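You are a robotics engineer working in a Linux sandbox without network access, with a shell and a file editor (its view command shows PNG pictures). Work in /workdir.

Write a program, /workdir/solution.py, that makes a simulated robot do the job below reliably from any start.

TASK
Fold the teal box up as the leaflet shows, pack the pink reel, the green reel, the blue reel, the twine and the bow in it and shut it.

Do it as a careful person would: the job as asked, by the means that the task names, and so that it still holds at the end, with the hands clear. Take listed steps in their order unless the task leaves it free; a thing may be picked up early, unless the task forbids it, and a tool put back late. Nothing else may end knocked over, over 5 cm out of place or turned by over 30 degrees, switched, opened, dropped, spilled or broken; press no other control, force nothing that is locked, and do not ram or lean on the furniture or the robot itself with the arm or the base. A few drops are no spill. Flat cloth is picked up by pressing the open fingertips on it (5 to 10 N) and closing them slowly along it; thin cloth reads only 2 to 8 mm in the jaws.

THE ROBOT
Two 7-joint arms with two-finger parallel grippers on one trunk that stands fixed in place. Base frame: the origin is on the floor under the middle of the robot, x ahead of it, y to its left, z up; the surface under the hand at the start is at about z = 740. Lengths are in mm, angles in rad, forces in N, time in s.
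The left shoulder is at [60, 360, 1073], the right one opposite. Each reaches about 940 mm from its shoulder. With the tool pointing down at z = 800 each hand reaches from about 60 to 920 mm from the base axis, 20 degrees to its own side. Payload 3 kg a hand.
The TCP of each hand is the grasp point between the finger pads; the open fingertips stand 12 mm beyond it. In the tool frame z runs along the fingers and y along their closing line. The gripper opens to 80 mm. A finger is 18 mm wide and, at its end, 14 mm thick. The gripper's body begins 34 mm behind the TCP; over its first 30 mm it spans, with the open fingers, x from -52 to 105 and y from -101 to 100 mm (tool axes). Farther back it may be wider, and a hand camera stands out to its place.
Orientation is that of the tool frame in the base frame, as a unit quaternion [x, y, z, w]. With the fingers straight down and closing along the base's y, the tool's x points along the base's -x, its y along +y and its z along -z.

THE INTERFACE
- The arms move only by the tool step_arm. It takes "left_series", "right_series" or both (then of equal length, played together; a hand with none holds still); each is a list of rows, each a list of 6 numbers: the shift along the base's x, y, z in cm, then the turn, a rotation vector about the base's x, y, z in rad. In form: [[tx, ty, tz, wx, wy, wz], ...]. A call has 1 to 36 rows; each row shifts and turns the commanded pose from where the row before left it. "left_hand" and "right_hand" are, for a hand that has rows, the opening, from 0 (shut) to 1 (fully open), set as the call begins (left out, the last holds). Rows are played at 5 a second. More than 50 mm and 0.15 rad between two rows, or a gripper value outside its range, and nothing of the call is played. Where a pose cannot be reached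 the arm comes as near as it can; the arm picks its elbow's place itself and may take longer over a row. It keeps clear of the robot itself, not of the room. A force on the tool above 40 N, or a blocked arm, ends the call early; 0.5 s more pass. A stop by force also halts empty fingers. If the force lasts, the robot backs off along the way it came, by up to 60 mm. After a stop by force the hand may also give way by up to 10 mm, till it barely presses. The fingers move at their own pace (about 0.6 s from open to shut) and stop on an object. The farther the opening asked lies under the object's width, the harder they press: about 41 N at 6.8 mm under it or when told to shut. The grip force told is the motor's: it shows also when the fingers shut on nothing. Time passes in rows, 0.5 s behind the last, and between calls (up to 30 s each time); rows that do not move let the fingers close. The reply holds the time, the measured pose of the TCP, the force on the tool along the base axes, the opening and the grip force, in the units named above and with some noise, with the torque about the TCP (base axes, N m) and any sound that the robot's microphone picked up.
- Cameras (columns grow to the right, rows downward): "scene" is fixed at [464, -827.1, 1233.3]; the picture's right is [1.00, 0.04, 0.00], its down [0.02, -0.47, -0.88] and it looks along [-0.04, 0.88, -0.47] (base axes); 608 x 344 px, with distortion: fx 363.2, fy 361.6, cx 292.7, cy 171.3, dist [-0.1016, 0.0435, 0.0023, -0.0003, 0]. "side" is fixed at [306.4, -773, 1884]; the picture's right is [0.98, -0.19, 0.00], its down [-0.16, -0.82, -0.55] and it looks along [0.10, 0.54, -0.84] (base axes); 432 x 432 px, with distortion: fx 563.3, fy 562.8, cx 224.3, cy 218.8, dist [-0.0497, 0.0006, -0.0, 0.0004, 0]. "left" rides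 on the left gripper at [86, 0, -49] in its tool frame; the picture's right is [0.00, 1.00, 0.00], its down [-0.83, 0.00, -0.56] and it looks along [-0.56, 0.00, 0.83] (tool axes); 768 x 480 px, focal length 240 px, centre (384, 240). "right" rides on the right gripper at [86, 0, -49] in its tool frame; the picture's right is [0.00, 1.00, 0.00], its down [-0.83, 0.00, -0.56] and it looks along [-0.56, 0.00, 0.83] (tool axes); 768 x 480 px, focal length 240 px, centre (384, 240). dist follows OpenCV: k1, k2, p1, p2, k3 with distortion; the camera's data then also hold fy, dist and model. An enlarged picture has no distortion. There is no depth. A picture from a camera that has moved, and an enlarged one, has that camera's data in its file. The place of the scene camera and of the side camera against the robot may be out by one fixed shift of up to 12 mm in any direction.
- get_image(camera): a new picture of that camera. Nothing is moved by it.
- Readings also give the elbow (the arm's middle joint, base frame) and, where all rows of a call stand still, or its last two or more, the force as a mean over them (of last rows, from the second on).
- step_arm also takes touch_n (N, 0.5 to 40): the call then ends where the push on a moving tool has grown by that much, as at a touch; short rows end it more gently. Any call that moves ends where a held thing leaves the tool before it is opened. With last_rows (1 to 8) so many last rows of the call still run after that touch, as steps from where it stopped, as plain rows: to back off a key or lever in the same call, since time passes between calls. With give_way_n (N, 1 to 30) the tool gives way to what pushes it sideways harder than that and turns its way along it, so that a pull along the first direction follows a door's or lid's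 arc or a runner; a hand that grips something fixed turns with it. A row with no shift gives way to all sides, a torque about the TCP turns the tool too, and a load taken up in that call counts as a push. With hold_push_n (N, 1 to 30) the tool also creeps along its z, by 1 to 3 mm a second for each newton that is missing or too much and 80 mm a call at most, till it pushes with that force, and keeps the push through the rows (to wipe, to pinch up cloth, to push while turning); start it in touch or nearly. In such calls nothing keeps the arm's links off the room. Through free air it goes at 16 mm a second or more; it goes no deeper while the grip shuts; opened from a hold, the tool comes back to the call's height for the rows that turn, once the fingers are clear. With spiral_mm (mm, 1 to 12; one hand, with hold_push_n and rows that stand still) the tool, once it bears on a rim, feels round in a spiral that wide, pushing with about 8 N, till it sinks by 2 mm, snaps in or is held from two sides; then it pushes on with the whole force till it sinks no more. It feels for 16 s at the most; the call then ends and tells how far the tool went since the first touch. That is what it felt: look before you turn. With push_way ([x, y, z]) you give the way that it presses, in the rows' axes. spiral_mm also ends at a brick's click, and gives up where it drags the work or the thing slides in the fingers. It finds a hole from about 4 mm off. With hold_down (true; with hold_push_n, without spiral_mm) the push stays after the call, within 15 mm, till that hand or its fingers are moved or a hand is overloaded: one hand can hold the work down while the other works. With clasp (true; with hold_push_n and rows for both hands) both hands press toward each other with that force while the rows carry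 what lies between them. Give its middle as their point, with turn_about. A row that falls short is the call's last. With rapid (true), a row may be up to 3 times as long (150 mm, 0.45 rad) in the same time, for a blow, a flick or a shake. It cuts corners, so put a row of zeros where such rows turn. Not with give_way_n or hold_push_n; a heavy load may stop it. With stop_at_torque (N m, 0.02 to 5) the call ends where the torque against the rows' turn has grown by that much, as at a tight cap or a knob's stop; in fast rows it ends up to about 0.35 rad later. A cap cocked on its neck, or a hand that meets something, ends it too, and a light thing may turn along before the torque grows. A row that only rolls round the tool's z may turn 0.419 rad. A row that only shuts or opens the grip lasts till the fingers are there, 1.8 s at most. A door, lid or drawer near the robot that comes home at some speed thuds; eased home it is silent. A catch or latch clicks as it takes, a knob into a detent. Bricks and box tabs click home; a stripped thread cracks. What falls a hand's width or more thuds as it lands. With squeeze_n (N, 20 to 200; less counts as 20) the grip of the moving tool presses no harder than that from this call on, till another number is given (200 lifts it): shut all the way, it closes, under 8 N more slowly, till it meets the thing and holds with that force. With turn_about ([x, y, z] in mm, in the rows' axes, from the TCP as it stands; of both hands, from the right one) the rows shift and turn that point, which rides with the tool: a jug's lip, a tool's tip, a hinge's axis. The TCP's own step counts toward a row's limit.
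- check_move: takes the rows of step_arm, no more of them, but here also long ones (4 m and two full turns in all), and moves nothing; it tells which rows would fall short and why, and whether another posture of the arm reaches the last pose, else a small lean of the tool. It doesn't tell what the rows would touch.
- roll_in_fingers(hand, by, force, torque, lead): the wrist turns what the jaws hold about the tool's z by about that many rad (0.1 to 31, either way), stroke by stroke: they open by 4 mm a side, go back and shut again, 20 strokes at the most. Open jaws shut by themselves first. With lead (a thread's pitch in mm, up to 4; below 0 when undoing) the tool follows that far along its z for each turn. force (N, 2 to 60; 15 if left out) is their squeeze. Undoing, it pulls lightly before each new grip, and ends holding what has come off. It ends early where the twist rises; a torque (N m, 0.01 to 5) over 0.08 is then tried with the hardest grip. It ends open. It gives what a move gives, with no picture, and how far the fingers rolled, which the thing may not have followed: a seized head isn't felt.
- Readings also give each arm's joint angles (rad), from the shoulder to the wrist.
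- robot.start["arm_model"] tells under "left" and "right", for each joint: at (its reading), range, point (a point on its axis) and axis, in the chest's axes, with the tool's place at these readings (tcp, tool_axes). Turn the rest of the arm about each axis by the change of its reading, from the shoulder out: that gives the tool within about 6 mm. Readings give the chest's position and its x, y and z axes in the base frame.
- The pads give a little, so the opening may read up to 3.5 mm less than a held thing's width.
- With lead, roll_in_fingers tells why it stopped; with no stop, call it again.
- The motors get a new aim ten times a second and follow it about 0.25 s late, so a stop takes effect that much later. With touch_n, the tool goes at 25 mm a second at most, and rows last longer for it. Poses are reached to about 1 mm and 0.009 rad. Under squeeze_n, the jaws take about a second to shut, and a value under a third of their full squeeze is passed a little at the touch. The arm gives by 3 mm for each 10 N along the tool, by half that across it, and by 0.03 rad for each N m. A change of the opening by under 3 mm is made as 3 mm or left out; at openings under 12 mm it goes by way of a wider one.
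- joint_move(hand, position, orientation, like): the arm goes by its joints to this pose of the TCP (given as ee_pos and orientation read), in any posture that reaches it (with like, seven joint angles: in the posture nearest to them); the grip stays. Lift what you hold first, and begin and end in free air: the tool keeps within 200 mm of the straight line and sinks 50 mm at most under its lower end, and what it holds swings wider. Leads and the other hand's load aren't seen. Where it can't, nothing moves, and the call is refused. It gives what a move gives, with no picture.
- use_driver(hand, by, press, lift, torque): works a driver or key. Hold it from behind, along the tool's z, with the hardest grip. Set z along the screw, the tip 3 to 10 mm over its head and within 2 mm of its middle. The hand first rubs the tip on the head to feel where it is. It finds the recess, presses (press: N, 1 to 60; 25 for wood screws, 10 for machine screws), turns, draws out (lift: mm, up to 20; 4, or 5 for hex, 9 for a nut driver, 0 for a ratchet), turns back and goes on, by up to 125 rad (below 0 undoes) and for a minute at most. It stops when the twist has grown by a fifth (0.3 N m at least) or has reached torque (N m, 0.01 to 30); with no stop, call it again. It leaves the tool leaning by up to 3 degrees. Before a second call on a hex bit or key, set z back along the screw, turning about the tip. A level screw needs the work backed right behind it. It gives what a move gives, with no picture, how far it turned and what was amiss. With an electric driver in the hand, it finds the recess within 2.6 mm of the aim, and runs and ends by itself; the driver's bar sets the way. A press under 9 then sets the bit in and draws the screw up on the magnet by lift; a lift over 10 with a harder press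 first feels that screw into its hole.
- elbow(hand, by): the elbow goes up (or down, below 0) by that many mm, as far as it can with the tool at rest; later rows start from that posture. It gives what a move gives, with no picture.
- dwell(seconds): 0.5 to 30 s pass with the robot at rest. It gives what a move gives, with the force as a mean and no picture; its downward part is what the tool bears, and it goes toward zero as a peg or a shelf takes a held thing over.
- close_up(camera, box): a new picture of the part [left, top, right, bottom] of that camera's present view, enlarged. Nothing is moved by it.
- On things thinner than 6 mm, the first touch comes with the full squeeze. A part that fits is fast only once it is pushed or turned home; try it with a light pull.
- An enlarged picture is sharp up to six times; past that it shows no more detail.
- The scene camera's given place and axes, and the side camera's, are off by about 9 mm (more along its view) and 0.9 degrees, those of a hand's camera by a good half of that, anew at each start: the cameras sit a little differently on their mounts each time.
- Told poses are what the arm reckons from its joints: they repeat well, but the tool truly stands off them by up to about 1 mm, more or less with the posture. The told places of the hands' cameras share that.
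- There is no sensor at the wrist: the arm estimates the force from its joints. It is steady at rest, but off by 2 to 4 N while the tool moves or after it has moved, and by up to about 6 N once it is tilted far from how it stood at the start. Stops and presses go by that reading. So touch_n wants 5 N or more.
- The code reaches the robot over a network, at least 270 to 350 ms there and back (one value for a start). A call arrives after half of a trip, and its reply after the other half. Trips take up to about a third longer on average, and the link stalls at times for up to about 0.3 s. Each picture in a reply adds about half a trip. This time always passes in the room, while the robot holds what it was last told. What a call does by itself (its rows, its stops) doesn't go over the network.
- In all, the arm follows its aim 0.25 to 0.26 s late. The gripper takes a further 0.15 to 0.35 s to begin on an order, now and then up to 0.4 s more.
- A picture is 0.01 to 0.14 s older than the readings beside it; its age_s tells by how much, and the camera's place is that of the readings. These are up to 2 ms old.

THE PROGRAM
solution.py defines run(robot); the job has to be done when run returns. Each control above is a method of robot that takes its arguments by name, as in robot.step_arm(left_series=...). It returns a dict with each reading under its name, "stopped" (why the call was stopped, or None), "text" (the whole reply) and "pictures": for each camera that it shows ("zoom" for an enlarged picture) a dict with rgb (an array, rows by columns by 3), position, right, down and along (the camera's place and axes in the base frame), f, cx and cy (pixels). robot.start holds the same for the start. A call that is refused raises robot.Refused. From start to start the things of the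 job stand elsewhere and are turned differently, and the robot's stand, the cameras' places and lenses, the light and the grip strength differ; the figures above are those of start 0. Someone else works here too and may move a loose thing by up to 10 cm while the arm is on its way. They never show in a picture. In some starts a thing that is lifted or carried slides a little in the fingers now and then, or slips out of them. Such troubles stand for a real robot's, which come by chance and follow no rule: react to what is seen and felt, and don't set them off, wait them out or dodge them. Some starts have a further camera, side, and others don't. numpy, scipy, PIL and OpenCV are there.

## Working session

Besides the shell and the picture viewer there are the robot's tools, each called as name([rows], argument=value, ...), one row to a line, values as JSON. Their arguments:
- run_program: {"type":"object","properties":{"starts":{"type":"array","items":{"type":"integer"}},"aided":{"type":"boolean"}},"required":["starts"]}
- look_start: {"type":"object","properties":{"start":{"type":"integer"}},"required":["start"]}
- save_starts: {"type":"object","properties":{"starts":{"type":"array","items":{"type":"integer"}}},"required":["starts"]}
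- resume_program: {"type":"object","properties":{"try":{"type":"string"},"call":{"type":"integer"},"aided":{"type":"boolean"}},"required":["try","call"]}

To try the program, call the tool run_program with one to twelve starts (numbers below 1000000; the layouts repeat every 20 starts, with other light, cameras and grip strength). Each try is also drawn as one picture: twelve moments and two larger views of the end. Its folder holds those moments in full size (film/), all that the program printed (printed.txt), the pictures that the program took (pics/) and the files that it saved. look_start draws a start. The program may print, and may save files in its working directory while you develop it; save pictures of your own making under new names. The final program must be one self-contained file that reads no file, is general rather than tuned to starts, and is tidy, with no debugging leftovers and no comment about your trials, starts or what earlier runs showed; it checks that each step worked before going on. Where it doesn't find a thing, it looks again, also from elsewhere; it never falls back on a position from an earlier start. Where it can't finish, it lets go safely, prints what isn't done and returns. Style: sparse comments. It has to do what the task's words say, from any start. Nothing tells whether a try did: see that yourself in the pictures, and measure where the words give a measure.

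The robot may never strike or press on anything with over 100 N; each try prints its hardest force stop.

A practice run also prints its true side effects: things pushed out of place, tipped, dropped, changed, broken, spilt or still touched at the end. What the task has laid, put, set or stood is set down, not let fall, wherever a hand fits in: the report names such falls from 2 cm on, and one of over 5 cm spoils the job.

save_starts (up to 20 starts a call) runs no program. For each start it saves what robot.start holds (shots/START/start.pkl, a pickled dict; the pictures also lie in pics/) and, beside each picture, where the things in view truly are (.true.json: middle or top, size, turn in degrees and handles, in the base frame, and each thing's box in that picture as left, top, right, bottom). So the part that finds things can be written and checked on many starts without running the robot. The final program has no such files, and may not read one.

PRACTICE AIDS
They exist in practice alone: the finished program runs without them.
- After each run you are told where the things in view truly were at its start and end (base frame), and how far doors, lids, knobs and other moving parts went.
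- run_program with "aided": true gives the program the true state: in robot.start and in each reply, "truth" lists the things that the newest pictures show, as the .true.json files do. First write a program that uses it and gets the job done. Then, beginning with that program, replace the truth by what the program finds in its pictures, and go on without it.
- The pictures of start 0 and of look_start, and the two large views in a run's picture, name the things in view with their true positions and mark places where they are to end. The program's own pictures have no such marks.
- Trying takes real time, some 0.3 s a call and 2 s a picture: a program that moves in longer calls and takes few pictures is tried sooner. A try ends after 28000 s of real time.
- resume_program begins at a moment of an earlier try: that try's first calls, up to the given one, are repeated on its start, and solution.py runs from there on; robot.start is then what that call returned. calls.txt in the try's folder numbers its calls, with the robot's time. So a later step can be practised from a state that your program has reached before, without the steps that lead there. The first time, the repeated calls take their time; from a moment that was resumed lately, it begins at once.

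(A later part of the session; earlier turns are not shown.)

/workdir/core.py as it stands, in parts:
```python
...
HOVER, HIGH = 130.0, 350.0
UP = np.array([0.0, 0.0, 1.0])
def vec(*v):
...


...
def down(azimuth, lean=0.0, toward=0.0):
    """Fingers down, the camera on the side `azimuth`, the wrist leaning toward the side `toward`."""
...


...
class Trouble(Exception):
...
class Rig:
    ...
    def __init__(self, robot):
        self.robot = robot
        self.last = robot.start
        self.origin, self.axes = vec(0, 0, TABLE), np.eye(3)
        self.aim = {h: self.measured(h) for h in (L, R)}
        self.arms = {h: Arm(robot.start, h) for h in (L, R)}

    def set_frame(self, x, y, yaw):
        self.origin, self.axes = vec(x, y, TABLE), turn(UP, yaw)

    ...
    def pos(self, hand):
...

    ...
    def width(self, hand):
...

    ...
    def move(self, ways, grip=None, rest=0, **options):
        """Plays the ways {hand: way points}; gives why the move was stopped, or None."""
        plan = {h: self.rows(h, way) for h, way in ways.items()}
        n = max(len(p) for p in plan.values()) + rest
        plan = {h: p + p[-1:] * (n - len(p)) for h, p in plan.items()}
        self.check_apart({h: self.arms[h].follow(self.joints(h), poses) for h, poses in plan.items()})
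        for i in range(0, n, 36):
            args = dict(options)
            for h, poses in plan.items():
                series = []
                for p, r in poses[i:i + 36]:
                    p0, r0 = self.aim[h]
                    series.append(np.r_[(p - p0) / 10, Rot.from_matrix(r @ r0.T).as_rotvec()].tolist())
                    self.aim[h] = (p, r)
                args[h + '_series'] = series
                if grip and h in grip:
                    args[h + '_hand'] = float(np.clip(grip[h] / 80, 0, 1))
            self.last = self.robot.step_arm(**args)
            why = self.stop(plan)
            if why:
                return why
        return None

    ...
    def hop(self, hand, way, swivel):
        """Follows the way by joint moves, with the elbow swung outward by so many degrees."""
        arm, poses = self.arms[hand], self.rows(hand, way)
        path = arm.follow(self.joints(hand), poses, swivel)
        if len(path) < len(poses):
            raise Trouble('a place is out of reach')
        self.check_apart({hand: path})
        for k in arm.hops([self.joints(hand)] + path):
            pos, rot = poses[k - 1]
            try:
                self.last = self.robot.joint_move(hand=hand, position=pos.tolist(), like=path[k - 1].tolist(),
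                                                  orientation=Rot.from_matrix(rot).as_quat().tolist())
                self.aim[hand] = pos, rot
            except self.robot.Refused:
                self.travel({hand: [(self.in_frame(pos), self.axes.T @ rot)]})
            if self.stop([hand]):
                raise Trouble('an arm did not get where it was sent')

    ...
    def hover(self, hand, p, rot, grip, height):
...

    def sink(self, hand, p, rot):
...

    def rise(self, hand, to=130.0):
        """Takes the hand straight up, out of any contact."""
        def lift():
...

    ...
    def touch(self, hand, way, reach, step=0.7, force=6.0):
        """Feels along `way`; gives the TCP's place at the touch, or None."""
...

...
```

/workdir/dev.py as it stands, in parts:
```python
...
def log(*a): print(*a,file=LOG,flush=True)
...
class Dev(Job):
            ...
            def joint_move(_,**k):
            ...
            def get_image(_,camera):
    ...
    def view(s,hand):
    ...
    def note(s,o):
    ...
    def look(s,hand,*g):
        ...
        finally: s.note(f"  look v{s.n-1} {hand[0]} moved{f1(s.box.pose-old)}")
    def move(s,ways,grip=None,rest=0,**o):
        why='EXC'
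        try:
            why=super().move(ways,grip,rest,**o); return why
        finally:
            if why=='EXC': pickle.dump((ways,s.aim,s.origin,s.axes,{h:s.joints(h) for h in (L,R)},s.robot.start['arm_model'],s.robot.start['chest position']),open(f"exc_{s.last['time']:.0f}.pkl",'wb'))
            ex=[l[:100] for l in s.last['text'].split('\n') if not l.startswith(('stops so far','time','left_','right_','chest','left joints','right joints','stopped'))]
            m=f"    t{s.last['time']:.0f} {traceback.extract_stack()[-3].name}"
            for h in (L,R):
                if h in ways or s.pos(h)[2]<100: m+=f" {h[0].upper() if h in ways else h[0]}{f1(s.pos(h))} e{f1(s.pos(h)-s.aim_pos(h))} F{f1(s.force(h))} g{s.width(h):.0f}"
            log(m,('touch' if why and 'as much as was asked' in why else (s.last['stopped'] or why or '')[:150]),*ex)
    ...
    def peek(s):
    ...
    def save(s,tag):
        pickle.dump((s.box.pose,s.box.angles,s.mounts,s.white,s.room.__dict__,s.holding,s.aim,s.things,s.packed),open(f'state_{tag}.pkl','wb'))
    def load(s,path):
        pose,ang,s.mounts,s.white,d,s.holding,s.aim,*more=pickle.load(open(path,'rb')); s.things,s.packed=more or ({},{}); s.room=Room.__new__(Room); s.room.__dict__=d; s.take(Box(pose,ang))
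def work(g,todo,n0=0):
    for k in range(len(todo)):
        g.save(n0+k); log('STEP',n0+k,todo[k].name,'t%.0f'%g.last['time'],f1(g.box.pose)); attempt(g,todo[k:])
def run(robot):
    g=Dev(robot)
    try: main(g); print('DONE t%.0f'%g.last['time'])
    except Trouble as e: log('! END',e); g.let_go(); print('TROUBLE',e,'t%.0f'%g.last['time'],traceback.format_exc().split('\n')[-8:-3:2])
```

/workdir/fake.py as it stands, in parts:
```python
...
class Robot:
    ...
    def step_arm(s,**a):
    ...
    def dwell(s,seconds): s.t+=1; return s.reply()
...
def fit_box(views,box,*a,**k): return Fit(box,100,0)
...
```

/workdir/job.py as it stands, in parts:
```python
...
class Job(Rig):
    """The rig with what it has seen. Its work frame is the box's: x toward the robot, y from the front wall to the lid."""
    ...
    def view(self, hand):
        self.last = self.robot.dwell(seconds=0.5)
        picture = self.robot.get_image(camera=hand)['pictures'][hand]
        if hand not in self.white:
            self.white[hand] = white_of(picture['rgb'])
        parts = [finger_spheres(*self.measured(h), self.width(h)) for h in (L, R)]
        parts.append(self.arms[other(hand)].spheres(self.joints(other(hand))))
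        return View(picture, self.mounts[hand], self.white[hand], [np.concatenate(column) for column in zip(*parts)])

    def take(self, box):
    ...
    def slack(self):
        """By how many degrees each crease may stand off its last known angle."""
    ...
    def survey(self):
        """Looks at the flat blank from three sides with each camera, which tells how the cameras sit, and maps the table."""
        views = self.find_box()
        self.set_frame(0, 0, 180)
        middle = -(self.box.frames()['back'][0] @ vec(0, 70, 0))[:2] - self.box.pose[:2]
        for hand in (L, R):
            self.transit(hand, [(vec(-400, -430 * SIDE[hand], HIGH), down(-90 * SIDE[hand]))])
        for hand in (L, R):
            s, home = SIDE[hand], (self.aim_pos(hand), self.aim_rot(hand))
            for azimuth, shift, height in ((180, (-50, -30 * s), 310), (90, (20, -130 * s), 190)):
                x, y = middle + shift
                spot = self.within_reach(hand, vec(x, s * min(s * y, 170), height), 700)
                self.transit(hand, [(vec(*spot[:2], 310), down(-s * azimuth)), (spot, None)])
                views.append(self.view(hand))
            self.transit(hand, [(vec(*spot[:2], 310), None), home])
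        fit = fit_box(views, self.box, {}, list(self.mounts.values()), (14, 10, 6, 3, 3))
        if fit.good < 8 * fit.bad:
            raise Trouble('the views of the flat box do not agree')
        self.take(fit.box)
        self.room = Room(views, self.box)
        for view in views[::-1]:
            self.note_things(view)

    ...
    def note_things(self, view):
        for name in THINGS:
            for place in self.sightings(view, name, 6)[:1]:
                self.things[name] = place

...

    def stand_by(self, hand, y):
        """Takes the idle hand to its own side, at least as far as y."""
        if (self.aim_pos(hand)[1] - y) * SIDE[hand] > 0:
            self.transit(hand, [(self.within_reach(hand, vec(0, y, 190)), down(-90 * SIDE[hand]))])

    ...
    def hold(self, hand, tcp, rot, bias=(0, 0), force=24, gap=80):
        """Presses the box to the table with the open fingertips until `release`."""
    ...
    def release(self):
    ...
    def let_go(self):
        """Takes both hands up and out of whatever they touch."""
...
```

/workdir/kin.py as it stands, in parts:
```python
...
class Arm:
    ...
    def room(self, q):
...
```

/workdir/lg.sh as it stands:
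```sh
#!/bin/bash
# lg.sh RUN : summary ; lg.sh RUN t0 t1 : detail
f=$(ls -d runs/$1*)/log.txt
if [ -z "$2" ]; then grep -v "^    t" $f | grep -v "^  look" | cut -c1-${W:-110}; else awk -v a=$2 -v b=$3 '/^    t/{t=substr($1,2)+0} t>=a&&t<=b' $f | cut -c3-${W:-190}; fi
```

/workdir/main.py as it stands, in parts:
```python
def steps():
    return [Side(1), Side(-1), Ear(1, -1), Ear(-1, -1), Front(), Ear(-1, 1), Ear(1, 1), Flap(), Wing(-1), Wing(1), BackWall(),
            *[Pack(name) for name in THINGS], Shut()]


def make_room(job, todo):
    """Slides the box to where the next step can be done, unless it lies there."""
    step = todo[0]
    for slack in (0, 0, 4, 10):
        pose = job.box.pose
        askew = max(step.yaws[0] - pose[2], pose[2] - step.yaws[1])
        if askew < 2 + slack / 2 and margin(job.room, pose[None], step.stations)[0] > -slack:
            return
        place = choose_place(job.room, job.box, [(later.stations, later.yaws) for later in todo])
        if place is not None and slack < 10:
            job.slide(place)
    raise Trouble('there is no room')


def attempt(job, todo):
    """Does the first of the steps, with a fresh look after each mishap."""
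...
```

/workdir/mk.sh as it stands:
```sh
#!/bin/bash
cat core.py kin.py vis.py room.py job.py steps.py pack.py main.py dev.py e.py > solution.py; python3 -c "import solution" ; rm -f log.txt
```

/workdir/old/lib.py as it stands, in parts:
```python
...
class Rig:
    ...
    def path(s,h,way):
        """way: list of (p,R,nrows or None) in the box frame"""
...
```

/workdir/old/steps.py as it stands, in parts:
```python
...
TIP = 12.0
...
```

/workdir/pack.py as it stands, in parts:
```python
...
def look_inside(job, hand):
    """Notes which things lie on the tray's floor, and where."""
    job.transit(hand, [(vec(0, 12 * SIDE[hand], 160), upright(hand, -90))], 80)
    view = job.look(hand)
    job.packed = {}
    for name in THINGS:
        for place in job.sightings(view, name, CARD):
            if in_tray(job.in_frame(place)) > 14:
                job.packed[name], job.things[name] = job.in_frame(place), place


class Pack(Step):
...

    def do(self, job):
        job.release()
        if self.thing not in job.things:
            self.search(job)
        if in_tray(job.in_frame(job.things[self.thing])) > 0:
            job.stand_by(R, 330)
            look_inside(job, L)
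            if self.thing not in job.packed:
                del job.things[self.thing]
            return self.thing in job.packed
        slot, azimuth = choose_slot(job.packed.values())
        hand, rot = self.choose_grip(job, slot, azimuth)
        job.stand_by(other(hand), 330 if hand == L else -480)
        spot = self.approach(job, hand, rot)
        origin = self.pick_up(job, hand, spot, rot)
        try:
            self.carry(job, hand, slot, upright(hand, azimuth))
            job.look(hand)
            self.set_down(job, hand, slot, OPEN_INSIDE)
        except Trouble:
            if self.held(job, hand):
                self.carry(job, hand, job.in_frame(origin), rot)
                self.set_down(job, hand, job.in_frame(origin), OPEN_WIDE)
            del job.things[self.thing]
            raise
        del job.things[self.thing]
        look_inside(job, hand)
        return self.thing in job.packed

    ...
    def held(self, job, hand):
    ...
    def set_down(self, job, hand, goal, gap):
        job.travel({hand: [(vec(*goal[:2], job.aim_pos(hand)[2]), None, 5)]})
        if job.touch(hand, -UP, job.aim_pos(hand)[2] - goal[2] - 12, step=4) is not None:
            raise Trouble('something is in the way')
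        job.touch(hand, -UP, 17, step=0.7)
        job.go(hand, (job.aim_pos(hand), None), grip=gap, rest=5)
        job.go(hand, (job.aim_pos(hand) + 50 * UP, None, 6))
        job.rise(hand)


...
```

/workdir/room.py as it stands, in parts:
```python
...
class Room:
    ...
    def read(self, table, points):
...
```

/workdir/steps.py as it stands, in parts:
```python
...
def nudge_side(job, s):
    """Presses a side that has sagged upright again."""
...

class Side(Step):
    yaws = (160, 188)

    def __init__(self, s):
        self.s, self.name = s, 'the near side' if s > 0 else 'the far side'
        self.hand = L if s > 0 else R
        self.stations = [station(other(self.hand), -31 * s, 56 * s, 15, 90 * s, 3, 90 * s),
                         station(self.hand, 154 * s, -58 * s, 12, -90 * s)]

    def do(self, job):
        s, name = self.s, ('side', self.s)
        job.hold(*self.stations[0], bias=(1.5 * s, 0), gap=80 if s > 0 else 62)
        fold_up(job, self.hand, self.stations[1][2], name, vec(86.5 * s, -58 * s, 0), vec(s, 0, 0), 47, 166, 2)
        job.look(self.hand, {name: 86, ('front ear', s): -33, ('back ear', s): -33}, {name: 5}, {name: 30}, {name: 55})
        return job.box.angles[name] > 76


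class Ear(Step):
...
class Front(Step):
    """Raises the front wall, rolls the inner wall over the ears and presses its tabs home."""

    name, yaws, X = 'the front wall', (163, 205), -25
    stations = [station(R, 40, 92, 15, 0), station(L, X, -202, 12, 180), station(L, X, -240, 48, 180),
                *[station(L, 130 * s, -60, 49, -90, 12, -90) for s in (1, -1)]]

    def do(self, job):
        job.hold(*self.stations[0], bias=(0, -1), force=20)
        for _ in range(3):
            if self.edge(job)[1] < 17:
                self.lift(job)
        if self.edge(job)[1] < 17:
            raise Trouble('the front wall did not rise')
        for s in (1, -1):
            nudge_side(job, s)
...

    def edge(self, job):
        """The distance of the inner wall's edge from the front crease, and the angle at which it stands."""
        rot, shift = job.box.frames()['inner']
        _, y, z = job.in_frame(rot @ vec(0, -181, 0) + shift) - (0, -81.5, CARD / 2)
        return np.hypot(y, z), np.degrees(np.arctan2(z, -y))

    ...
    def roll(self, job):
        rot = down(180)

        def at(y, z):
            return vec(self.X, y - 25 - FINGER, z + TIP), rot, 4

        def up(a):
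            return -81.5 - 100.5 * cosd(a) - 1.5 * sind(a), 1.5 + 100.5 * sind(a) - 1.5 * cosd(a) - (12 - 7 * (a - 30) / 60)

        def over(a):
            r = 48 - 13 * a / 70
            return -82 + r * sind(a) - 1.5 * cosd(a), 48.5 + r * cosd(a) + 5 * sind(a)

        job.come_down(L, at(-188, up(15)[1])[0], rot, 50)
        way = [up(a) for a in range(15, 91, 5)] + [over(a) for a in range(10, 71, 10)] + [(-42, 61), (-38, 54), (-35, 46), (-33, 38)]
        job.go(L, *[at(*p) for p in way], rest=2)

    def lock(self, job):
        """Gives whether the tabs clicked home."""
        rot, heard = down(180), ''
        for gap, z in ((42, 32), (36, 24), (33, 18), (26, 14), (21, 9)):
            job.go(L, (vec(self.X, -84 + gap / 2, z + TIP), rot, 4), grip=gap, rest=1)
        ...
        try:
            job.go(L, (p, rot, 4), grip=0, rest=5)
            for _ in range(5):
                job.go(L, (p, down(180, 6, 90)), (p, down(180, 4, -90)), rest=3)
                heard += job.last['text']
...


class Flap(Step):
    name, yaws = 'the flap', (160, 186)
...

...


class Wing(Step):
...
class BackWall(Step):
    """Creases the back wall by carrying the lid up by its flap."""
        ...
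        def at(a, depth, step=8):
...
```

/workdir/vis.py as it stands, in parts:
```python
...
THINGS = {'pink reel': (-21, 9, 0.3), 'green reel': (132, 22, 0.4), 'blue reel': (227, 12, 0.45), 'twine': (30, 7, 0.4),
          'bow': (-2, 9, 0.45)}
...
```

View /workdir/pics/m.png

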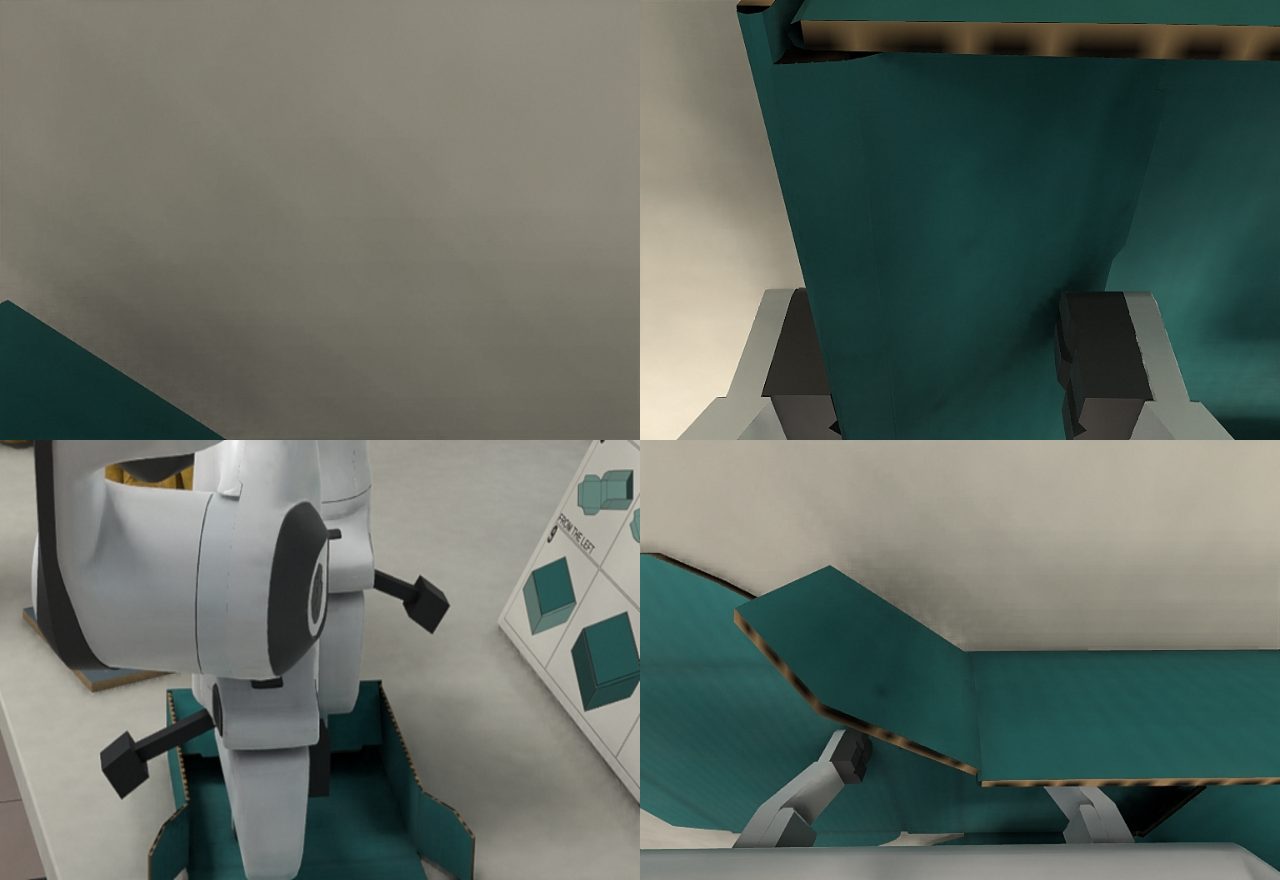

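```bash
cd /workdir && python3 - <<'EOF'
s=open('steps.py').read()
old=s[s.index("        rot, heard = down(180), ''\n"):s.index("            for _ in range(5):\n                job.go(L, (p, down(180, 6, 90))")]
new='''        for gap, z, lean in ((42, 29.5, 7), (36, 22, 7), (33, 17, 4), (26, 14, 0), (21, 9, 0)):
            rot = down(180, lean, -90)  # leaning, the step above the outer pad passes the wall's top
            job.go(L, (vec(self.X, -84 + gap / 2, z) - TIP * rot[:, 2], rot, 4), grip=gap, rest=1)
        p, heard = vec(self.X, -76, 21), ''
        try:
            job.go(L, (p, rot, 4), grip=0, rest=5)
            job.release()
'''
s=s.replace(old,new); open('steps.py','w').write(s)
EOF
cat > e.py <<'EOF'
def truthframe(g,cams=('scene','right','left')):
    for c in cams:
        T=g.robot.get_image(camera=c).get('truth') or []
        for t in T:
            if t['name']=='teal box': g.box.pose[:]=(*t['centre'][:2],t['yaw']); g.take(g.box); return
def main(g):
    aim=dict(g.aim)
    g.load('/workdir/runs/066_start69/state_4.pkl'); g.show=('front wall','wall top','inner wall','left front ear','right front ear','left side','right side')
    import glob
    v=[pickle.load(open(f,'rb')) for f in sorted(glob.glob('/workdir/runs/066_start69/v*.pkl'))]
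    truthframe(g); g.aim=aim; g.holding=(R,0,0,0); g.cam='left'
    g.aim[L]=(g.aim[L][0]-2.8*UP,g.aim[L][1])
    go=g.go
    def go2(*a,**k):
        r=go(*a,**k); g.peek(); return r
    g.go=go2
    log(Front().lock(g)); g.rise(L)
EOF
./mk.sh
```

```text
(no output)
```

resume_program(try="066_start69", call=184, aided=true)

```text
start 69: the program ran to its end; ended at 494 s after 27 calls; force stops 0; side effects: none; picture: runs/070_start69/film.png
truly, at the start (base frame, mm): teal box middle [642.0, -219.0, 741.0], turned 156.0 degrees; pink reel middle [649.0, 257.0, 757.0], turned 102.0 degrees; teal box inside top [641.0, -221.0, 743.0], turned 156.0 degrees; green reel middle [625.0, 170.0, 757.0], turned 102.0 degrees; blue reel middle [567.0, 239.0, 757.0], turned 102.0 degrees; twine middle [543.0, 152.0, 757.0], turned 102.0 degrees; bow middle [485.0, 221.0, 757.0], turned 102.0 degrees; gift wrap work board middle [575.0, 200.0, 744.0], turned 102.0 degrees; teal box back wall middle [598.0, -315.0, 741.0], turned to -0.0 degrees (shut 90.0, open 0.0); teal box right side middle [542.0, -174.0, 741.0], turned to 0.0 degrees (shut 90.0, open 0.0); teal box right back ear middle [499.0, -269.0, 741.0], turned to 0.0 degrees (shut 90.0, open 0.0); teal box left side middle [742.0, -265.0, 741.0], turned to 0.0 degrees (shut 90.0, open 0.0); teal box front wall middle [686.0, -123.0, 741.0], turned to -0.0 degrees (shut 90.0, open 0.0); teal box left back ear middle [699.0, -360.0, 741.0], turned to 0.0 degrees (shut 90.0, open 0.0); teal box right front ear middle [586.0, -76.0, 741.0], turned to -0.0 degrees (shut 90.0, open 0.0); teal box wall top middle [697.0, -99.0, 741.0], turned to -0.0 degrees (shut 90.0, open 0.0)
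truly, at the end (base frame, mm): teal box middle [588.0, -116.0, 742.0], turned 171.0 degrees; pink reel middle [649.0, 257.0, 757.0], turned 102.0 degrees; teal box inside top [588.0, -118.0, 743.0], turned 171.0 degrees; green reel middle [625.0, 170.0, 757.0], turned 102.0 degrees; blue reel middle [567.0, 239.0, 757.0], turned 102.0 degrees; twine middle [543.0, 152.0, 757.0], turned 102.0 degrees; bow middle [485.0, 221.0, 757.0], turned 102.0 degrees; teal box wall top middle [601.0, -39.0, 789.0], turned to 79.5 degrees (shut 90.0, open 0.0); teal box inner wall middle [600.0, -43.0, 767.0], turned to 99.5 degrees (shut 90.0, open 0.0); teal box front wall middle [602.0, -36.0, 765.0], turned to 89.5 degrees (shut 90.0, open 0.0); teal box left front ear middle [658.0, -48.0, 766.0], turned to 89.6 degrees (shut 90.0, open 0.0); teal box right back ear middle [472.0, -199.0, 765.0], turned to -34.5 degrees (shut 90.0, open 0.0); teal box back wall middle [572.0, -220.0, 742.0], turned to -0.0 degrees (shut 90.0, open 0.0); teal box right front ear middle [544.0, -30.0, 766.0], turned to 89.6 degrees (shut 90.0, open 0.0); teal box right side middle [503.0, -103.0, 765.0], turned to 88.8 degrees (shut 90.0, open 0.0); teal box left side middle [674.0, -130.0, 765.0], turned to 88.8 degrees (shut 90.0, open 0.0)
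truly, parts that move: teal box back wall turns from 90 (shut) to 0 (open) degrees: -0 at the start, -0.8 to -0 on the way, -0 at the end; teal box right side turns from 90 (shut) to 0 (open) degrees: 0 at the start, 0 to 90.7 on the way, 88.8 at the end; teal box right back ear turns from 90 (shut) to 0 (open) degrees: 0 at the start, -34.5 to 0 on the way, -34.5 at the end; teal box left side turns from 90 (shut) to 0 (open) degrees: 0 at the start, 0 to 91.9 on the way, 88.8 at the end; teal box front wall turns from 90 (shut) to 0 (open) degrees: -0 at the start, -0 to 90.8 on the way, 89.5 at the end; teal box left back ear turns from 90 (shut) to 0 (open) degrees: 0 at the start, -32.4 to 0 on the way, -32.3 at the end; teal box right front ear turns from 90 (shut) to 0 (open) degrees: -0 at the start, -0 to 94.9 on the way, 89.6 at the end; teal box wall top turns from 90 (shut) to 0 (open) degrees: -0 at the start, -0 to 98.4 on the way, 79.5 at the end
DONE t493
```

```bash
cd /workdir && cut -c1-170 runs/070_start69/log.txt
```

```text
    t463 go L[-24.5,-63.6,44.7] e[0.5,0.9,3.3] F[-1.7,-0.9,5.7] g42 r[39.1,91.8,15.2] e[0.0,0.0,0.0] F[-2.9,2.9,20.6] g80 
    t463 peek front=91 inner=14 fe-=94 s-=91 s+=91 top=98 box[0.0,0.0,1.0] tilt0
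    t466 go L[-24.4,-65.9,37.2] e[0.0,0.0,0.0] F[-1.8,1.4,3.5] g37 r[39.2,91.8,15.2] e[0.1,0.0,0.0] F[-2.9,2.4,20.5] g80 stopped in row 4 (left hand): the held thing left
    t466 peek front=91 inner=30 fe-=93 s-=91 s+=91 top=98 box[0.0,0.0,1.0] tilt0
    t468 go L[-24.8,-68.1,30.4] e[0.2,0.2,1.4] F[-1.8,3.0,5.2] g32 r[39.2,91.8,15.2] e[0.1,0.0,0.0] F[-3.1,2.4,20.0] g80 
    t468 peek front=91 inner=43 fe-=92 s-=91 s+=91 top=98 box[0.0,0.0,1.0] tilt0
    t471 go L[-24.4,-70.6,27.3] e[0.6,0.4,1.3] F[-1.0,3.2,5.6] g27 r[39.2,91.7,15.2] e[0.1,-0.1,0.0] F[-2.9,2.0,20.3] g80 
    t471 peek front=90 inner=55 fe-=91 s-=91 s+=91 top=98 box[0.0,0.0,1.0] tilt0
    t473 go L[-24.8,-71.2,25.5] e[0.2,2.3,4.5] F[0.1,4.9,11.8] g24 r[39.3,91.6,15.2] e[0.1,-0.2,0.0] F[-3.4,1.9,19.9] g80 
    t473 peek front=90 inner=59 fe-=90 s-=91 s+=91 top=98 box[0.0,0.0,1.0] tilt0
    t475 go L[-24.8,-72.8,25.6] e[0.2,3.2,4.6] F[0.4,5.6,11.6] g22 r[39.3,91.6,15.2] e[0.1,-0.2,0.0] F[-3.2,1.9,19.8] g80 
    t475 peek front=89 inner=64 fe-=90 s-=90 s+=90 top=95 box[0.0,0.0,1.0] tilt0
    t478 go l[-25.3,-74.6,25.7] e[-0.3,1.4,4.7] F[1.4,1.4,13.3] g22 R[41.9,92.2,121.9] e[2.8,0.4,-8.1] F[-1.0,-0.1,0.5] g80 
    t478 peek front=89 inner=67 fe-=90 s-=90 s+=90 top=94 box[0.3,-2.0,1.0] tilt0
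    t480 go L[-26.1,-76.5,25.7] e[-1.1,-0.5,4.7] F[2.0,0.7,10.5] g16 
    t480 peek front=89 inner=89 fe-=90 s-=89 s+=89 top=79 box[-0.8,-1.1,1.0] tilt0
    t483 go L[-25.9,-76.7,25.2] e[-0.9,-0.7,4.2] F[-0.5,-0.6,10.8] g11 
    t483 peek front=90 inner=106 fe-=90 s-=88 s+=88 top=70 box[-0.3,2.0,2.0] tilt0
    t486 go L[-26.2,-76.9,24.0] e[-1.2,1.1,8.0] F[3.1,3.3,16.4] g10 
    t486 peek front=90 inner=105 fe-=90 s-=89 s+=89 top=75 box[-0.3,2.0,1.0] tilt0
    t488 go L[-26.2,-76.7,23.6] e[-1.2,1.3,7.6] F[3.2,-0.3,17.9] g11  heard: click, click
    t488 peek front=90 inner=101 fe-=90 s-=89 s+=89 top=80 box[-0.3,2.0,1.0] tilt0
    t490 go L[-24.8,-78.4,21.0] e[0.2,-0.4,-1.0] F[0.9,0.3,1.8] g30 
    t490 peek front=90 inner=100 fe-=90 s-=89 s+=89 top=80 box[-0.2,1.0,2.0] tilt0
True
    t493 go L[-24.8,-78.2,128.9] e[0.2,-0.2,-1.1] F[-0.0,-0.5,-0.2] g30 
    t493 peek front=90 inner=100 fe-=90 s-=89 s+=89 top=80 box[-0.2,1.0,2.0] tilt0
```

```bash
cd /workdir && cat lk.py; sed -n 1,56p off.py; W=150 ./lg.sh 066_start63 925 952
```

```text
exec(open('off.py').read())
ims=[]
for a in sys.argv[2:]:
    v,b=loadlook(sys.argv[1],int(a.rstrip('r'))); f=fit_box([v],b,slack_of(b)); print(a,f.good,f.bad,(f.box.pose-b.pose))
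    ims.append(np.clip(v.raw*1.5,0,255).astype(np.uint8)[:400] if a[-1]=='r' else overlay(v,f.box)[:400])
save(ims,2 if len(ims)>1 else 1)
import pickle,glob,json,sys,time
for f in ('core','kin','vis','room'): exec(open(f'/workdir/{f}.py').read())
np.set_printoptions(precision=2,suppress=True,linewidth=170)
def whitefor(path,hand):
    return white_of(cv2.imdecode(pickle.load(open(path[:-8]+('v000.pkl' if hand==L else 'v001.pkl'),'rb'))[2],1))
def loadv(path,mounts=None):
    hand,cam,png,sph,truth=pickle.load(open(path,'rb'))[:5]
    cam=dict(cam,rgb=cv2.imdecode(png,1))
    v=View(cam,(mounts or {}).get(hand,np.zeros(6)),whitefor(path,hand),sph); v.hand=hand; v.truth=truth; v.raw=cam['rgb']
    return v
def startv(s,hand):
    S=pickle.load(open(f'/workdir/shots/{s}/start.pkl','rb'))
    other=R if hand==L else L
    pose=lambda h:(np.array(S[h+'_ee_pos']),Rot.from_quat(S[h+'_orientation']).as_matrix())
    parts=[finger_spheres(*pose(h),80) for h in (L,R)]+[Arm(S,other).spheres(np.array(S[other+'_joint angles']))]
    v=View(S['pictures'][hand],np.zeros(6),white_of(S['pictures'][hand]['rgb']),[np.concatenate(c) for c in zip(*parts)]); v.hand=hand; v.raw=S['pictures'][hand]['rgb']
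    return v
def save(ims,cols,name='pics/m.png'):
    ims=[np.ascontiguousarray(i) for i in ims]
    while len(ims)%cols: ims.append(np.zeros_like(ims[0]))
    cv2.imwrite(name,np.vstack([np.hstack(ims[i:i+cols]) for i in range(0,len(ims),cols)])[...,::-1])
def truth(s):
    return {t['name']:t for f in glob.glob(f'/workdir/shots/{s%20}/pics/*.true.json') for t in json.load(open(f))['things']}
def tbox(s):
    b=truth(s)['teal box']; return Box((*b['centre'][:2],b['yaw']))
def roompic(room,s=None):
    im=np.zeros((*room.SHAPE,3),np.uint8); im[room.to_edge>0]=(170,170,170); im[room.to_thing<=0]=(60,60,220); im[room.to_tall<=0]=(220,60,60)
    if hasattr(room,'dbg'): im[room.dbg[2]]=im[room.dbg[2]]//2+np.array((0,70,70),np.uint8)
    if s is not None:
        T=truth(s)
        for n,col in (('box leaflet',(255,255,0)),('gift wrap work board',(0,255,0))):
            if n not in T: continue
            t=T[n]; c=vec(*t['centre'][:2]); r=turn(UP,t['yaw'])[:2,:2]
            P=np.array([c+r@(vec(a,b)*t['size'][:2]/2) for a,b in ((1,1),(1,-1),(-1,-1),(-1,1))])
            cv2.polylines(im,[np.round((P-room.CORNER)/4)[:,::-1].astype(np.int32)],True,col)
    return np.ascontiguousarray(im[::-1,::-1])
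SURV={s:f'runs/061_start{s}' for s in (40,43,44,47,48,51,52,54,56,57,58,59)}; SURV.update({21:'runs/060_start21',26:'runs/060_start26'})
SURV.update({s:f'runs/066_start{s}' for s in (60,63,65,69,73,79)})
def survey(s):
    mounts={h:np.zeros(6) for h in (L,R)}
    vs=[loadv(f,mounts) for f in sorted(glob.glob(SURV[s]+'/v00[0-5].pkl'))]
    f=fit_box(vs,tbox(s),{},list(mounts.values()),(14,10,6,3,3)); box,q=f.box,f.good/(f.good+f.bad)
    return vs,box,q,mounts
def loadlook(run,n):
    hand,cam,png,sph,truth,pose,ang,mount,white=pickle.load(open(glob.glob(f'/workdir/runs/{run}*')[0]+f'/v{n:03d}.pkl','rb'))
    cam=dict(cam,rgb=cv2.imdecode(png,1)); v=View(cam,mount,white if white is not None and white[1]==1 else whitefor(glob.glob(f'/workdir/runs/{run}*')[0]+'/v000.pkl',hand),sph); v.hand=hand; v.truth=truth; v.raw=cam['rgb']; v.white=white
    return v,Box(pose,ang)
def slack_of(b): return {n:4.0 if abs(a)>3 else 0.7 for n,a in b.angles.items()}
def overlay(v,box,gain=1.5):
    im=np.clip(v.raw*gain,0,255).astype(np.uint8); im[v.open==0]//=2
    for f in box.faces()[::2]: cv2.polylines(im,[np.round(v.project(f)*16).astype(np.int32)],True,(255,255,0),1,cv2.LINE_AA,4)
    (o,p,pix,n),t=match_outline(v,box,3)
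    for u in pix: cv2.circle(im,tuple(np.round(u).astype(int).tolist()),2,(255,0,0),-1)
    P,tr,fo,off=v.dbg
    for u in P[tr&(~fo|(abs(off)>1.8))]: cv2.circle(im,tuple(np.round(u).astype(int).tolist()),3,(255,0,255),1)
    return im
  t928 go L[-0.3,1.7,79.3] e[-0.3,-0.3,-0.2] F[-0.2,-1.7,0.0] g43 
look v51 l moved[0.0,0.0,0.0] err[0.2,-0.4,-0.2] top=82/81 inner=97/97 front=89/89 flap=49/51 s+=89/88 s-=89/86 be+=93/93 be-=94/93 fe+=90/92
  t935 go L[100.6,-364.1,57.7] e[0.6,-0.7,0.2] F[0.0,0.0,0.6] g43 
  t936 set_down L[100.6,-364.0,57.7] e[0.6,-0.6,0.2] F[-0.1,0.3,0.6] g43 
  t938 go L[100.2,-363.8,39.6] e[0.2,-0.4,-0.1] F[1.0,-1.3,1.7] g43 
  t943 go L[100.1,-363.4,27.4] e[0.0,0.0,0.0] F[-0.2,-0.6,1.7] g43 touch
  t945 go L[100.1,-363.4,27.4] e[0.0,-0.0,0.0] F[-0.3,-0.7,1.6] g68 
  t948 go L[100.5,-363.9,78.6] e[0.5,-0.4,1.2] F[0.7,-0.6,0.4] g68 
  t950 go L[100.4,-363.8,130.3] e[0.4,-0.3,0.3] F[0.3,-0.1,2.0] g68 
t950 the box is not where it was @do/look/look
  t952 go R[0.4,330.6,246.9] e[0.3,0.2,0.4] F[0.4,-1.2,-1.2] g40 
```

```bash
cd /workdir && python3 lk.py 066_start63 51 56; grep "look v5[0-9]\|look v6" runs/066_start63/log.txt | cut -c1-90
```

```text
51 33 28 [0.23 0.35 0.16]
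56 0 1 [0. 0. 0.]
  look v6 r moved[0.1,0.2,0.0] err[-0.6,-0.3,0.3]
  look v51 l moved[0.0,0.0,0.0] err[0.2,-0.4,-0.2] top=82/81 inner=97/97 front=89/89 flap=
  look v54 l moved[-0.0,0.4,0.1] err[-1.1,-1.3,-0.1] flap=49/50 top=82/81 inner=97/97 s+=8
  look v58 l moved[-0.4,-0.6,0.0] err[-0.9,-0.7,-0.1] top=82/81 inner=97/97 front=89/90 fl
  look v59 l moved[0.4,0.5,-0.1] err[-1.2,-1.2,-0.2] flap=49/50 top=82/81 inner=97/97 s-=8
  look v62 l moved[-1.3,-0.7,0.0] err[-0.0,-0.3,-0.1] be+=93/93 s+=89/88 flap=49/50 back=2
  look v63 l moved[1.3,-0.2,-0.0] err[-1.4,-0.4,-0.2] flap=49/50 top=82/81 inner=97/97 s+=
  look v66 l moved[0.1,0.6,0.1] err[-1.4,-1.0,-0.1] be-=94/94 s-=89/87 flap=49/50 back=26/
  look v67 l moved[-0.4,-0.8,-0.1] err[-1.1,-0.2,-0.2] flap=49/50 top=82/81 inner=97/97 s-
```

View /workdir/pics/m.png

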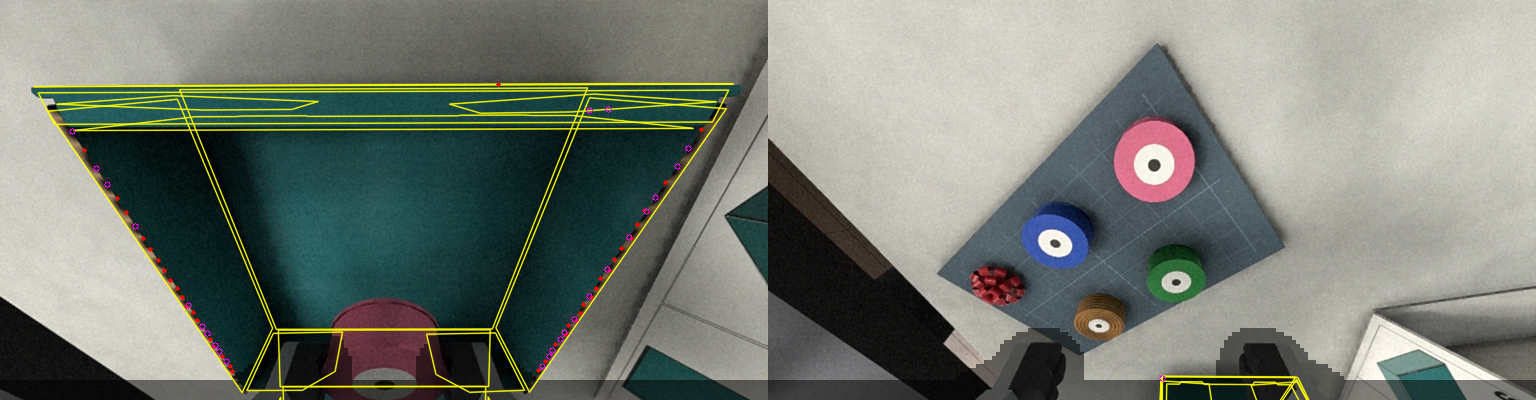

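```bash
cd /workdir && python3 - <<'EOF'
import re
def sub(f,a,b,n=1):
    s=open(f).read(); assert s.count(a)>=1,(f,a); open(f,'w').write(s.replace(a,b) if n==0 else s.replace(a,b,n))
sub('core.py',"""        self.last = robot.start
""","""        self.last, self.clicks = robot.start, 0
""")
sub('core.py',"""    def set_frame(self""","""    def call(self, control, **args):
        self.last = getattr(self.robot, control)(**args)
        self.clicks += self.last['text'].partition('heard:')[2].count('click')

    def set_frame(self""")
sub('core.py',"self.last = self.robot.step_arm(**args)","self.call('step_arm', **args)")
sub('core.py',"""                self.last = self.robot.joint_move(hand=hand, position=pos.tolist(), like=path[k - 1].tolist(),
                                                  orientation=Rot.from_matrix(rot).as_quat().tolist())""",
"""                self.call('joint_move', hand=hand, position=pos.tolist(), like=path[k - 1].tolist(),
                          orientation=Rot.from_matrix(rot).as_quat().tolist())""")
sub('job.py',"self.last = self.robot.dwell(seconds=0.5)","self.call('dwell', seconds=0.5)")
sub('job.py',"""        if fit.good < 8 * fit.bad:
""","""        if fit.good < 8 * fit.bad:
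            self.mounts = {h: np.zeros(6) for h in (L, R)}
""")
sub('job.py',"""    def stand_by(self""","""    def check_unmoved(self, hand):
        \"\"\"For a camera too close to the box to measure it well.\"\"\"
        fit = fit_box([self.view(hand)], self.box, self.slack(), reaches=(8, 5, 3))
        if fit.good < 14 or np.linalg.norm(fit.box.pose[:2] - self.box.pose[:2]) > 6:
            raise Trouble('the box is not where it was')

    def stand_by(self""")
s=open('steps.py').read()
a=s.index("    def do(self, job):\n        job.hold(*self.stations[0], bias=(0, -1), force=20)"); b=s.index("    def edge(self, job):")
s=s[:a]+'''    STANDING, SPRUNG = {'front': 90, 'top': 82, 'inner': 97}, {'front': 52, 'top': 57, 'inner': 48}

    def __init__(self):
        self.rounds = 0

    def do(self, job):
        if job.box.angles['top'] > 30 and self.stands(job):
            job.sink(L, vec(self.X, -78, 27), down(180))
        else:
            job.hold(*self.stations[0], bias=(0, -1), force=20)
            for _ in range(3):
                if self.edge(job)[1] < 17:
                    self.lift(job)
            if self.edge(job)[1] < 17:
                raise Trouble('the front wall did not rise')
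            for s in (1, -1):
                nudge_side(job, s)
            self.roll(job)
        self.lock(job)
        job.rise(L)
        self.rounds += 1
        return self.stands(job) and (job.clicks >= 2 or self.rounds >= 3)

    def stands(self, job):
        job.hover(L, vec(self.X, -78), down(180), 30, HOVER)
        job.look(L, self.STANDING, self.SPRUNG)
        return job.box.angles['front'] > 80

'''+s[b:]
a=s.index("        job.go(L, *[at(*p) for p in way], rest=2)\n"); b=s.index("class Flap(Step):")
s=s[:a]+'''        job.clicks = 0
        job.box.angles.update(self.SPRUNG)
        job.go(L, *[at(*p) for p in way], rest=2)
        for gap, z, lean in ((42, 29.5, 7), (36, 22, 7), (33, 17, 4), (26, 14, 0), (21, 9, 0)):
            rot = down(180, lean, -90)  # leaning, the step above the outer pad passes the wall's top
            job.go(L, (vec(self.X, -84 + gap / 2, z) - TIP * rot[:, 2], rot, 4), grip=gap, rest=1)

    def lock(self, job):
        """Pinches the double wall and rocks it till both tabs have clicked."""
        p, rot = vec(self.X, -76, 21), down(180)
        try:
            job.go(L, (p, rot, 4), grip=0, rest=5)
            job.release()
            for _ in range(5):
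                job.go(L, (p, down(180, 6, 90)), (p, down(180, 4, -90)), rest=3)
                if job.width(L) < 11.5:
                    break
            for lean in (4, 8, -4, 8, -4, 9, -4, 10):
                if job.clicks < 2:
                    job.go(L, (vec(self.X, -78, 16), down(180, lean, 90), 2), rest=3)
        finally:
            job.go(L, (vec(self.X, -78, 22), rot, 3), grip=30, rest=3)


'''+s[b:]
s=s.replace("""for s in (1, -1)]]

    STANDING""","""for s in (1, -1)]]
    STANDING""")
s=s.replace('''class Side(Step):''','''class Survey(Step):
    name = 'finding the box'

    def do(self, job):
        job.survey()
        return True


class Side(Step):''')
open('steps.py','w').write(s)
sub('pack.py',"""    job.packed = {}
    for name in THINGS:""","""    for name in THINGS:""")
sub('pack.py',"            job.look(hand)\n            self.set_down","            job.check_unmoved(hand)\n            self.set_down")
sub('pack.py',"""        del job.things[self.thing]
        look_inside(job, hand)
        return self.thing in job.packed
""","""        job.packed[self.thing], job.things[self.thing] = slot, job.origin + job.axes @ slot
        look_inside(job, hand)
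        return True
""")
sub('pack.py',"""        job.release()
        if self.thing not in job.things:
""","""        job.release()
        if self.thing in job.packed:
            return True
        if self.thing not in job.things:
""")
sub('pack.py',"""        job.touch(hand, -UP, 17, step=0.7)
""","""        job.touch(hand, -UP, 17, step=0.7)
        if not self.held(job, hand):
            raise Trouble('it slipped out of the fingers')
""")
sub('main.py',"return [Side(1),","return [Survey(), Side(1),")
sub('main.py',"""    return [Survey(), Side(1), Side(-1), Ear(1, -1), Ear(-1, -1), Front(), Ear(-1, 1), Ear(1, 1), Flap(), Wing(-1), Wing(1), BackWall(),
            *[Pack""","""    return [Survey(), Side(1), Side(-1), Ear(1, -1), Ear(-1, -1), Front(), Ear(-1, 1), Ear(1, 1), Flap(), Wing(-1), Wing(1),
            BackWall(), *[Pack""")
sub('main.py',"""            make_room(job, todo)
""","""            if todo[0].stations:
                make_room(job, todo)
""")
open('final.py','w').write('''

def run(robot):
    job, todo = Job(robot), steps()
    try:
        while todo:
            attempt(job, todo)
            todo.pop(0)
        print('The box is folded, packed and shut.')
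    except (Trouble, robot.Refused) as trouble:
        print('Stopped at %s: %s.' % (todo[0].name, trouble))
        print('Not done:', ', '.join(step.name for step in todo))
    try:
        job.let_go()
    except (Trouble, robot.Refused) as trouble:
        print('The hands may not be clear:', trouble)
''')
sub('dev.py',"s.room.__dict__,s.holding","s.room and s.room.__dict__,s.holding")
sub('dev.py',"def work(g,todo,n0=0):","def work(g,todo,n0=-1):")
sub('dev.py',"    def move(s,ways","""    def check_unmoved(s,hand):
        try: return super().check_unmoved(hand)
        finally: s.note(f"  look v{s.n-1} check")
    def move(s,ways""")
sub('dev.py',"try: main(g); print(","try: main(g); g.let_go(); print(")
open('e.py','w').write("def main(g): work(g,steps())\n")
EOF
cat fake.py; ./mk.sh
```

```text
"""Offline kinematic stand-in: python3 fake.py [seeds] [layouts...]"""
import pickle,glob,json,sys,time,traceback,os
os.environ['OMP_NUM_THREADS']='1'; os.environ['OPENBLAS_NUM_THREADS']='1'
for f in ('core','kin','vis','room','job','steps','pack','main'): exec(compile(open(f'/workdir/{f}.py').read(),f,'exec'))
cv2.setNumThreads(1)
np.set_printoptions(precision=2,suppress=True,linewidth=170)
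ROOMS=pickle.load(open('/workdir/rooms.pkl','rb'))
class Robot:
    class Refused(Exception): pass
    def __init__(s,n):
        s.start=pickle.load(open(f'/workdir/shots/{n%20}/start.pkl','rb')); s.arms={h:Arm(s.start,h) for h in (L,R)}
        s.q={h:np.array(s.start[h+'_joint angles']) for h in (L,R)}; s.g={L:80,R:80}; s.t=0; s.sq=False; s.least=(1e9,''); s.tight=s.q2=(9,'')
    def reply(s,text='click click'):
        r=dict(time=s.t,stopped=None,text=text)
        for h in (L,R):
            _,_,p,rot=s.arms[h].chain(s.q[h]); r.update({h+'_ee_pos':p,h+'_orientation':Rot.from_matrix(rot).as_quat(),h+'_force':[0,0,0],h+'_grip_width':s.g[h],h+'_joint angles':s.q[h]})
        return r
    def watch(s):
        g=gap_between(*[s.arms[h].spheres(s.q[h]) for h in (L,R)]); r=min(s.arms[h].room(s.q[h]) for h in (L,R))
        if g<s.least[0]: s.least=(g,s.where())
        if s.step!='survey' and s.where()[-12:]!='back wall:do' and min(s.q[h][1] for h in (L,R))<s.q2[0]: s.q2=(min(s.q[h][1] for h in (L,R)),s.where())
        if r<s.tight[0]: s.tight=(r,s.where()+str([h[0]+str(np.argmin(np.minimum(s.q[h]-s.arms[h].limits[:,0],s.arms[h].limits[:,1]-s.q[h]))+1) for h in (L,R) if s.arms[h].room(s.q[h])==r]))
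    def where(s): return s.step+':'+'/'.join([f.name for f in traceback.extract_stack() if f.filename in ('job','steps','pack')][-2:])
    step=''; hops=0
    def step_arm(s,**a):
        hands=[h for h in (L,R) if h+'_series' in a]; s.sq|='squeeze_n' in a
        pose={h:s.arms[h].chain(s.q[h])[2:] for h in hands}; s.t+=0.9; text='click click'
        for h in hands:
            if h+'_hand' in a: s.g[h]=max(a[h+'_hand']*80,43 if 'squeeze_n' in a else 3)
        for rows in zip(*[a[h+'_series'] for h in hands]):
            s.t+=0.2
            for h,row in zip(hands,rows):
                assert np.linalg.norm(row[:3])<=5 and np.linalg.norm(row[3:])<=0.15
                pose[h]=(pose[h][0]+10*np.array(row[:3]),Rot.from_rotvec(row[3:]).as_matrix()@pose[h][1])
                q=s.arms[h].solve(*pose[h],s.q[h],0.05)
                if q is None: s.fail=(h,s.q[h].copy()); return s.reply('out of reach')
                s.q[h]=q
            s.watch()
        return s.reply()
    def joint_move(s,hand,position,like,orientation):
        s.t+=2; s.hops+=1; q=s.arms[hand].solve(np.array(position),Rot.from_quat(orientation).as_matrix(),np.array(like),0.05)
        if q is None: raise s.Refused()
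        q0=s.q[hand]
        for k in np.linspace(0,1,8): s.q[hand]=q0+(q-q0)*k; s.watch()
        return s.reply()
    def dwell(s,seconds): s.t+=1; return s.reply()
class Fake(Job):
    def __init__(s,n,seed):
        r=Robot(n); r.start.update(r.reply()); super().__init__(r); s.rng=np.random.default_rng(seed); s.out=[]; s.slides=0
        d,pose,_=ROOMS[n]; s.room=Room.__new__(Room); s.room.__dict__=d; s.box=Box(pose); s.true=pose.copy()
        T={t['name']:t for f in glob.glob(f'/workdir/shots/{n%20}/pics/*.true.json') for t in json.load(open(f))['things']}
        s.real={k:np.array(T[k]['centre'],float) for k in THINGS if k in T}; s.things=dict(s.real)
    def view(s,hand): s.last=s.robot.dwell(0.5); return hand
    pend=None
    def find_box(s):
        s.true=s.true if s.pend is None else s.pend; s.pend=None; s.look_over(); s.take(Box(s.true,s.box.angles)); return []
    def look(s,hand,*g):
        s.view(hand); s.true=s.true+s.rng.normal(0,1,3)*(.6,.6,.2); s.take(Box(s.true,{**s.box.angles,**(g[0] if g else {})}))
    def sightings(s,view,name,floor): return [s.real[name]] if name in s.real else []
    def touch(s,hand,way,reach,step=0.7,force=6.0):
        why=s.go(hand,(s.aim_pos(hand)+unit(way)*(reach if step>=3 else reach/2),None,5))
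        if why: raise Trouble('touch '+why)
        return None if step>=3 else s.pos(hand)
    def go(s,hand,*way,**o):
        why=super().go(hand,*way,**o)
        if why: s.out.append(f'  go {why} {s.robot.where()} {s.robot.fail}')
        return why
    def slide(s,pose):
        s.slides+=1; s.pend=pose+s.rng.normal(0,1,3)*(5,3,1.5); super().slide(pose)
    def recover(s,e):
        s.out.append(f"  ! {s.robot.step} {e} @"+'/'.join(f.name for f in traceback.extract_tb(e.__traceback__)[1:5])+f' {s.box.pose} '+(str(s.robot.fail) if 'sent' in str(e) else '')); super().recover(e)
_sd=Pack.set_down
def set_down(self,job,hand,goal,gap): _sd(self,job,hand,goal,gap); job.real[self.thing]=job.origin+job.axes@goal
Pack.set_down=set_down
CUR=[]
def fit_box(views,box,*a,**k): return Fit(box,100,0)
class Room(Room):
    def __init__(s,*a): s.__dict__=CUR[0].room.__dict__
def one(arg):
    n,seed=arg; j=Fake(n,seed); res='ok'
    import io,contextlib
    with contextlib.redirect_stdout(io.StringIO()):
        try:
            j.robot.step='survey'; CUR[:]=[j]; j.survey()
            todo=[t for t in steps() if not isinstance(t,Pack) or t.thing in j.real]
            for k in range(len(todo)):
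                j.robot.step=todo[k].name.replace('the ','')
                if seed and j.rng.random()<0.3: j.let_go(); j.find_box()
                attempt(j,todo[k:])
            j.let_go()
        except Trouble as e: res=f'FAIL {j.robot.step} {e}'
    return f"{n}/{seed} {res} t{j.robot.t:.0f} h{j.robot.hops} slides{j.slides} gap{j.robot.least[0]:.0f}@{j.robot.least[1].replace(' ','_')} lim{j.robot.tight[0]:.2f}@{j.robot.tight[1]} q2 {j.robot.q2[0]:.2f}@{j.robot.q2[1]}"+''.join('\n'+o for o in j.out[:3])
if __name__=='__main__':
    import multiprocessing as mp
    seeds=[int(a) for a in sys.argv[1].split(',')]; ns=[int(a) for a in sys.argv[2:]] or list({n%20:n for n in ROOMS}.values())
    with mp.Pool(os.cpu_count()) as P:
        for r in P.imap(one,[(n,s) for n in ns for s in seeds]): print(r,flush=True)
```

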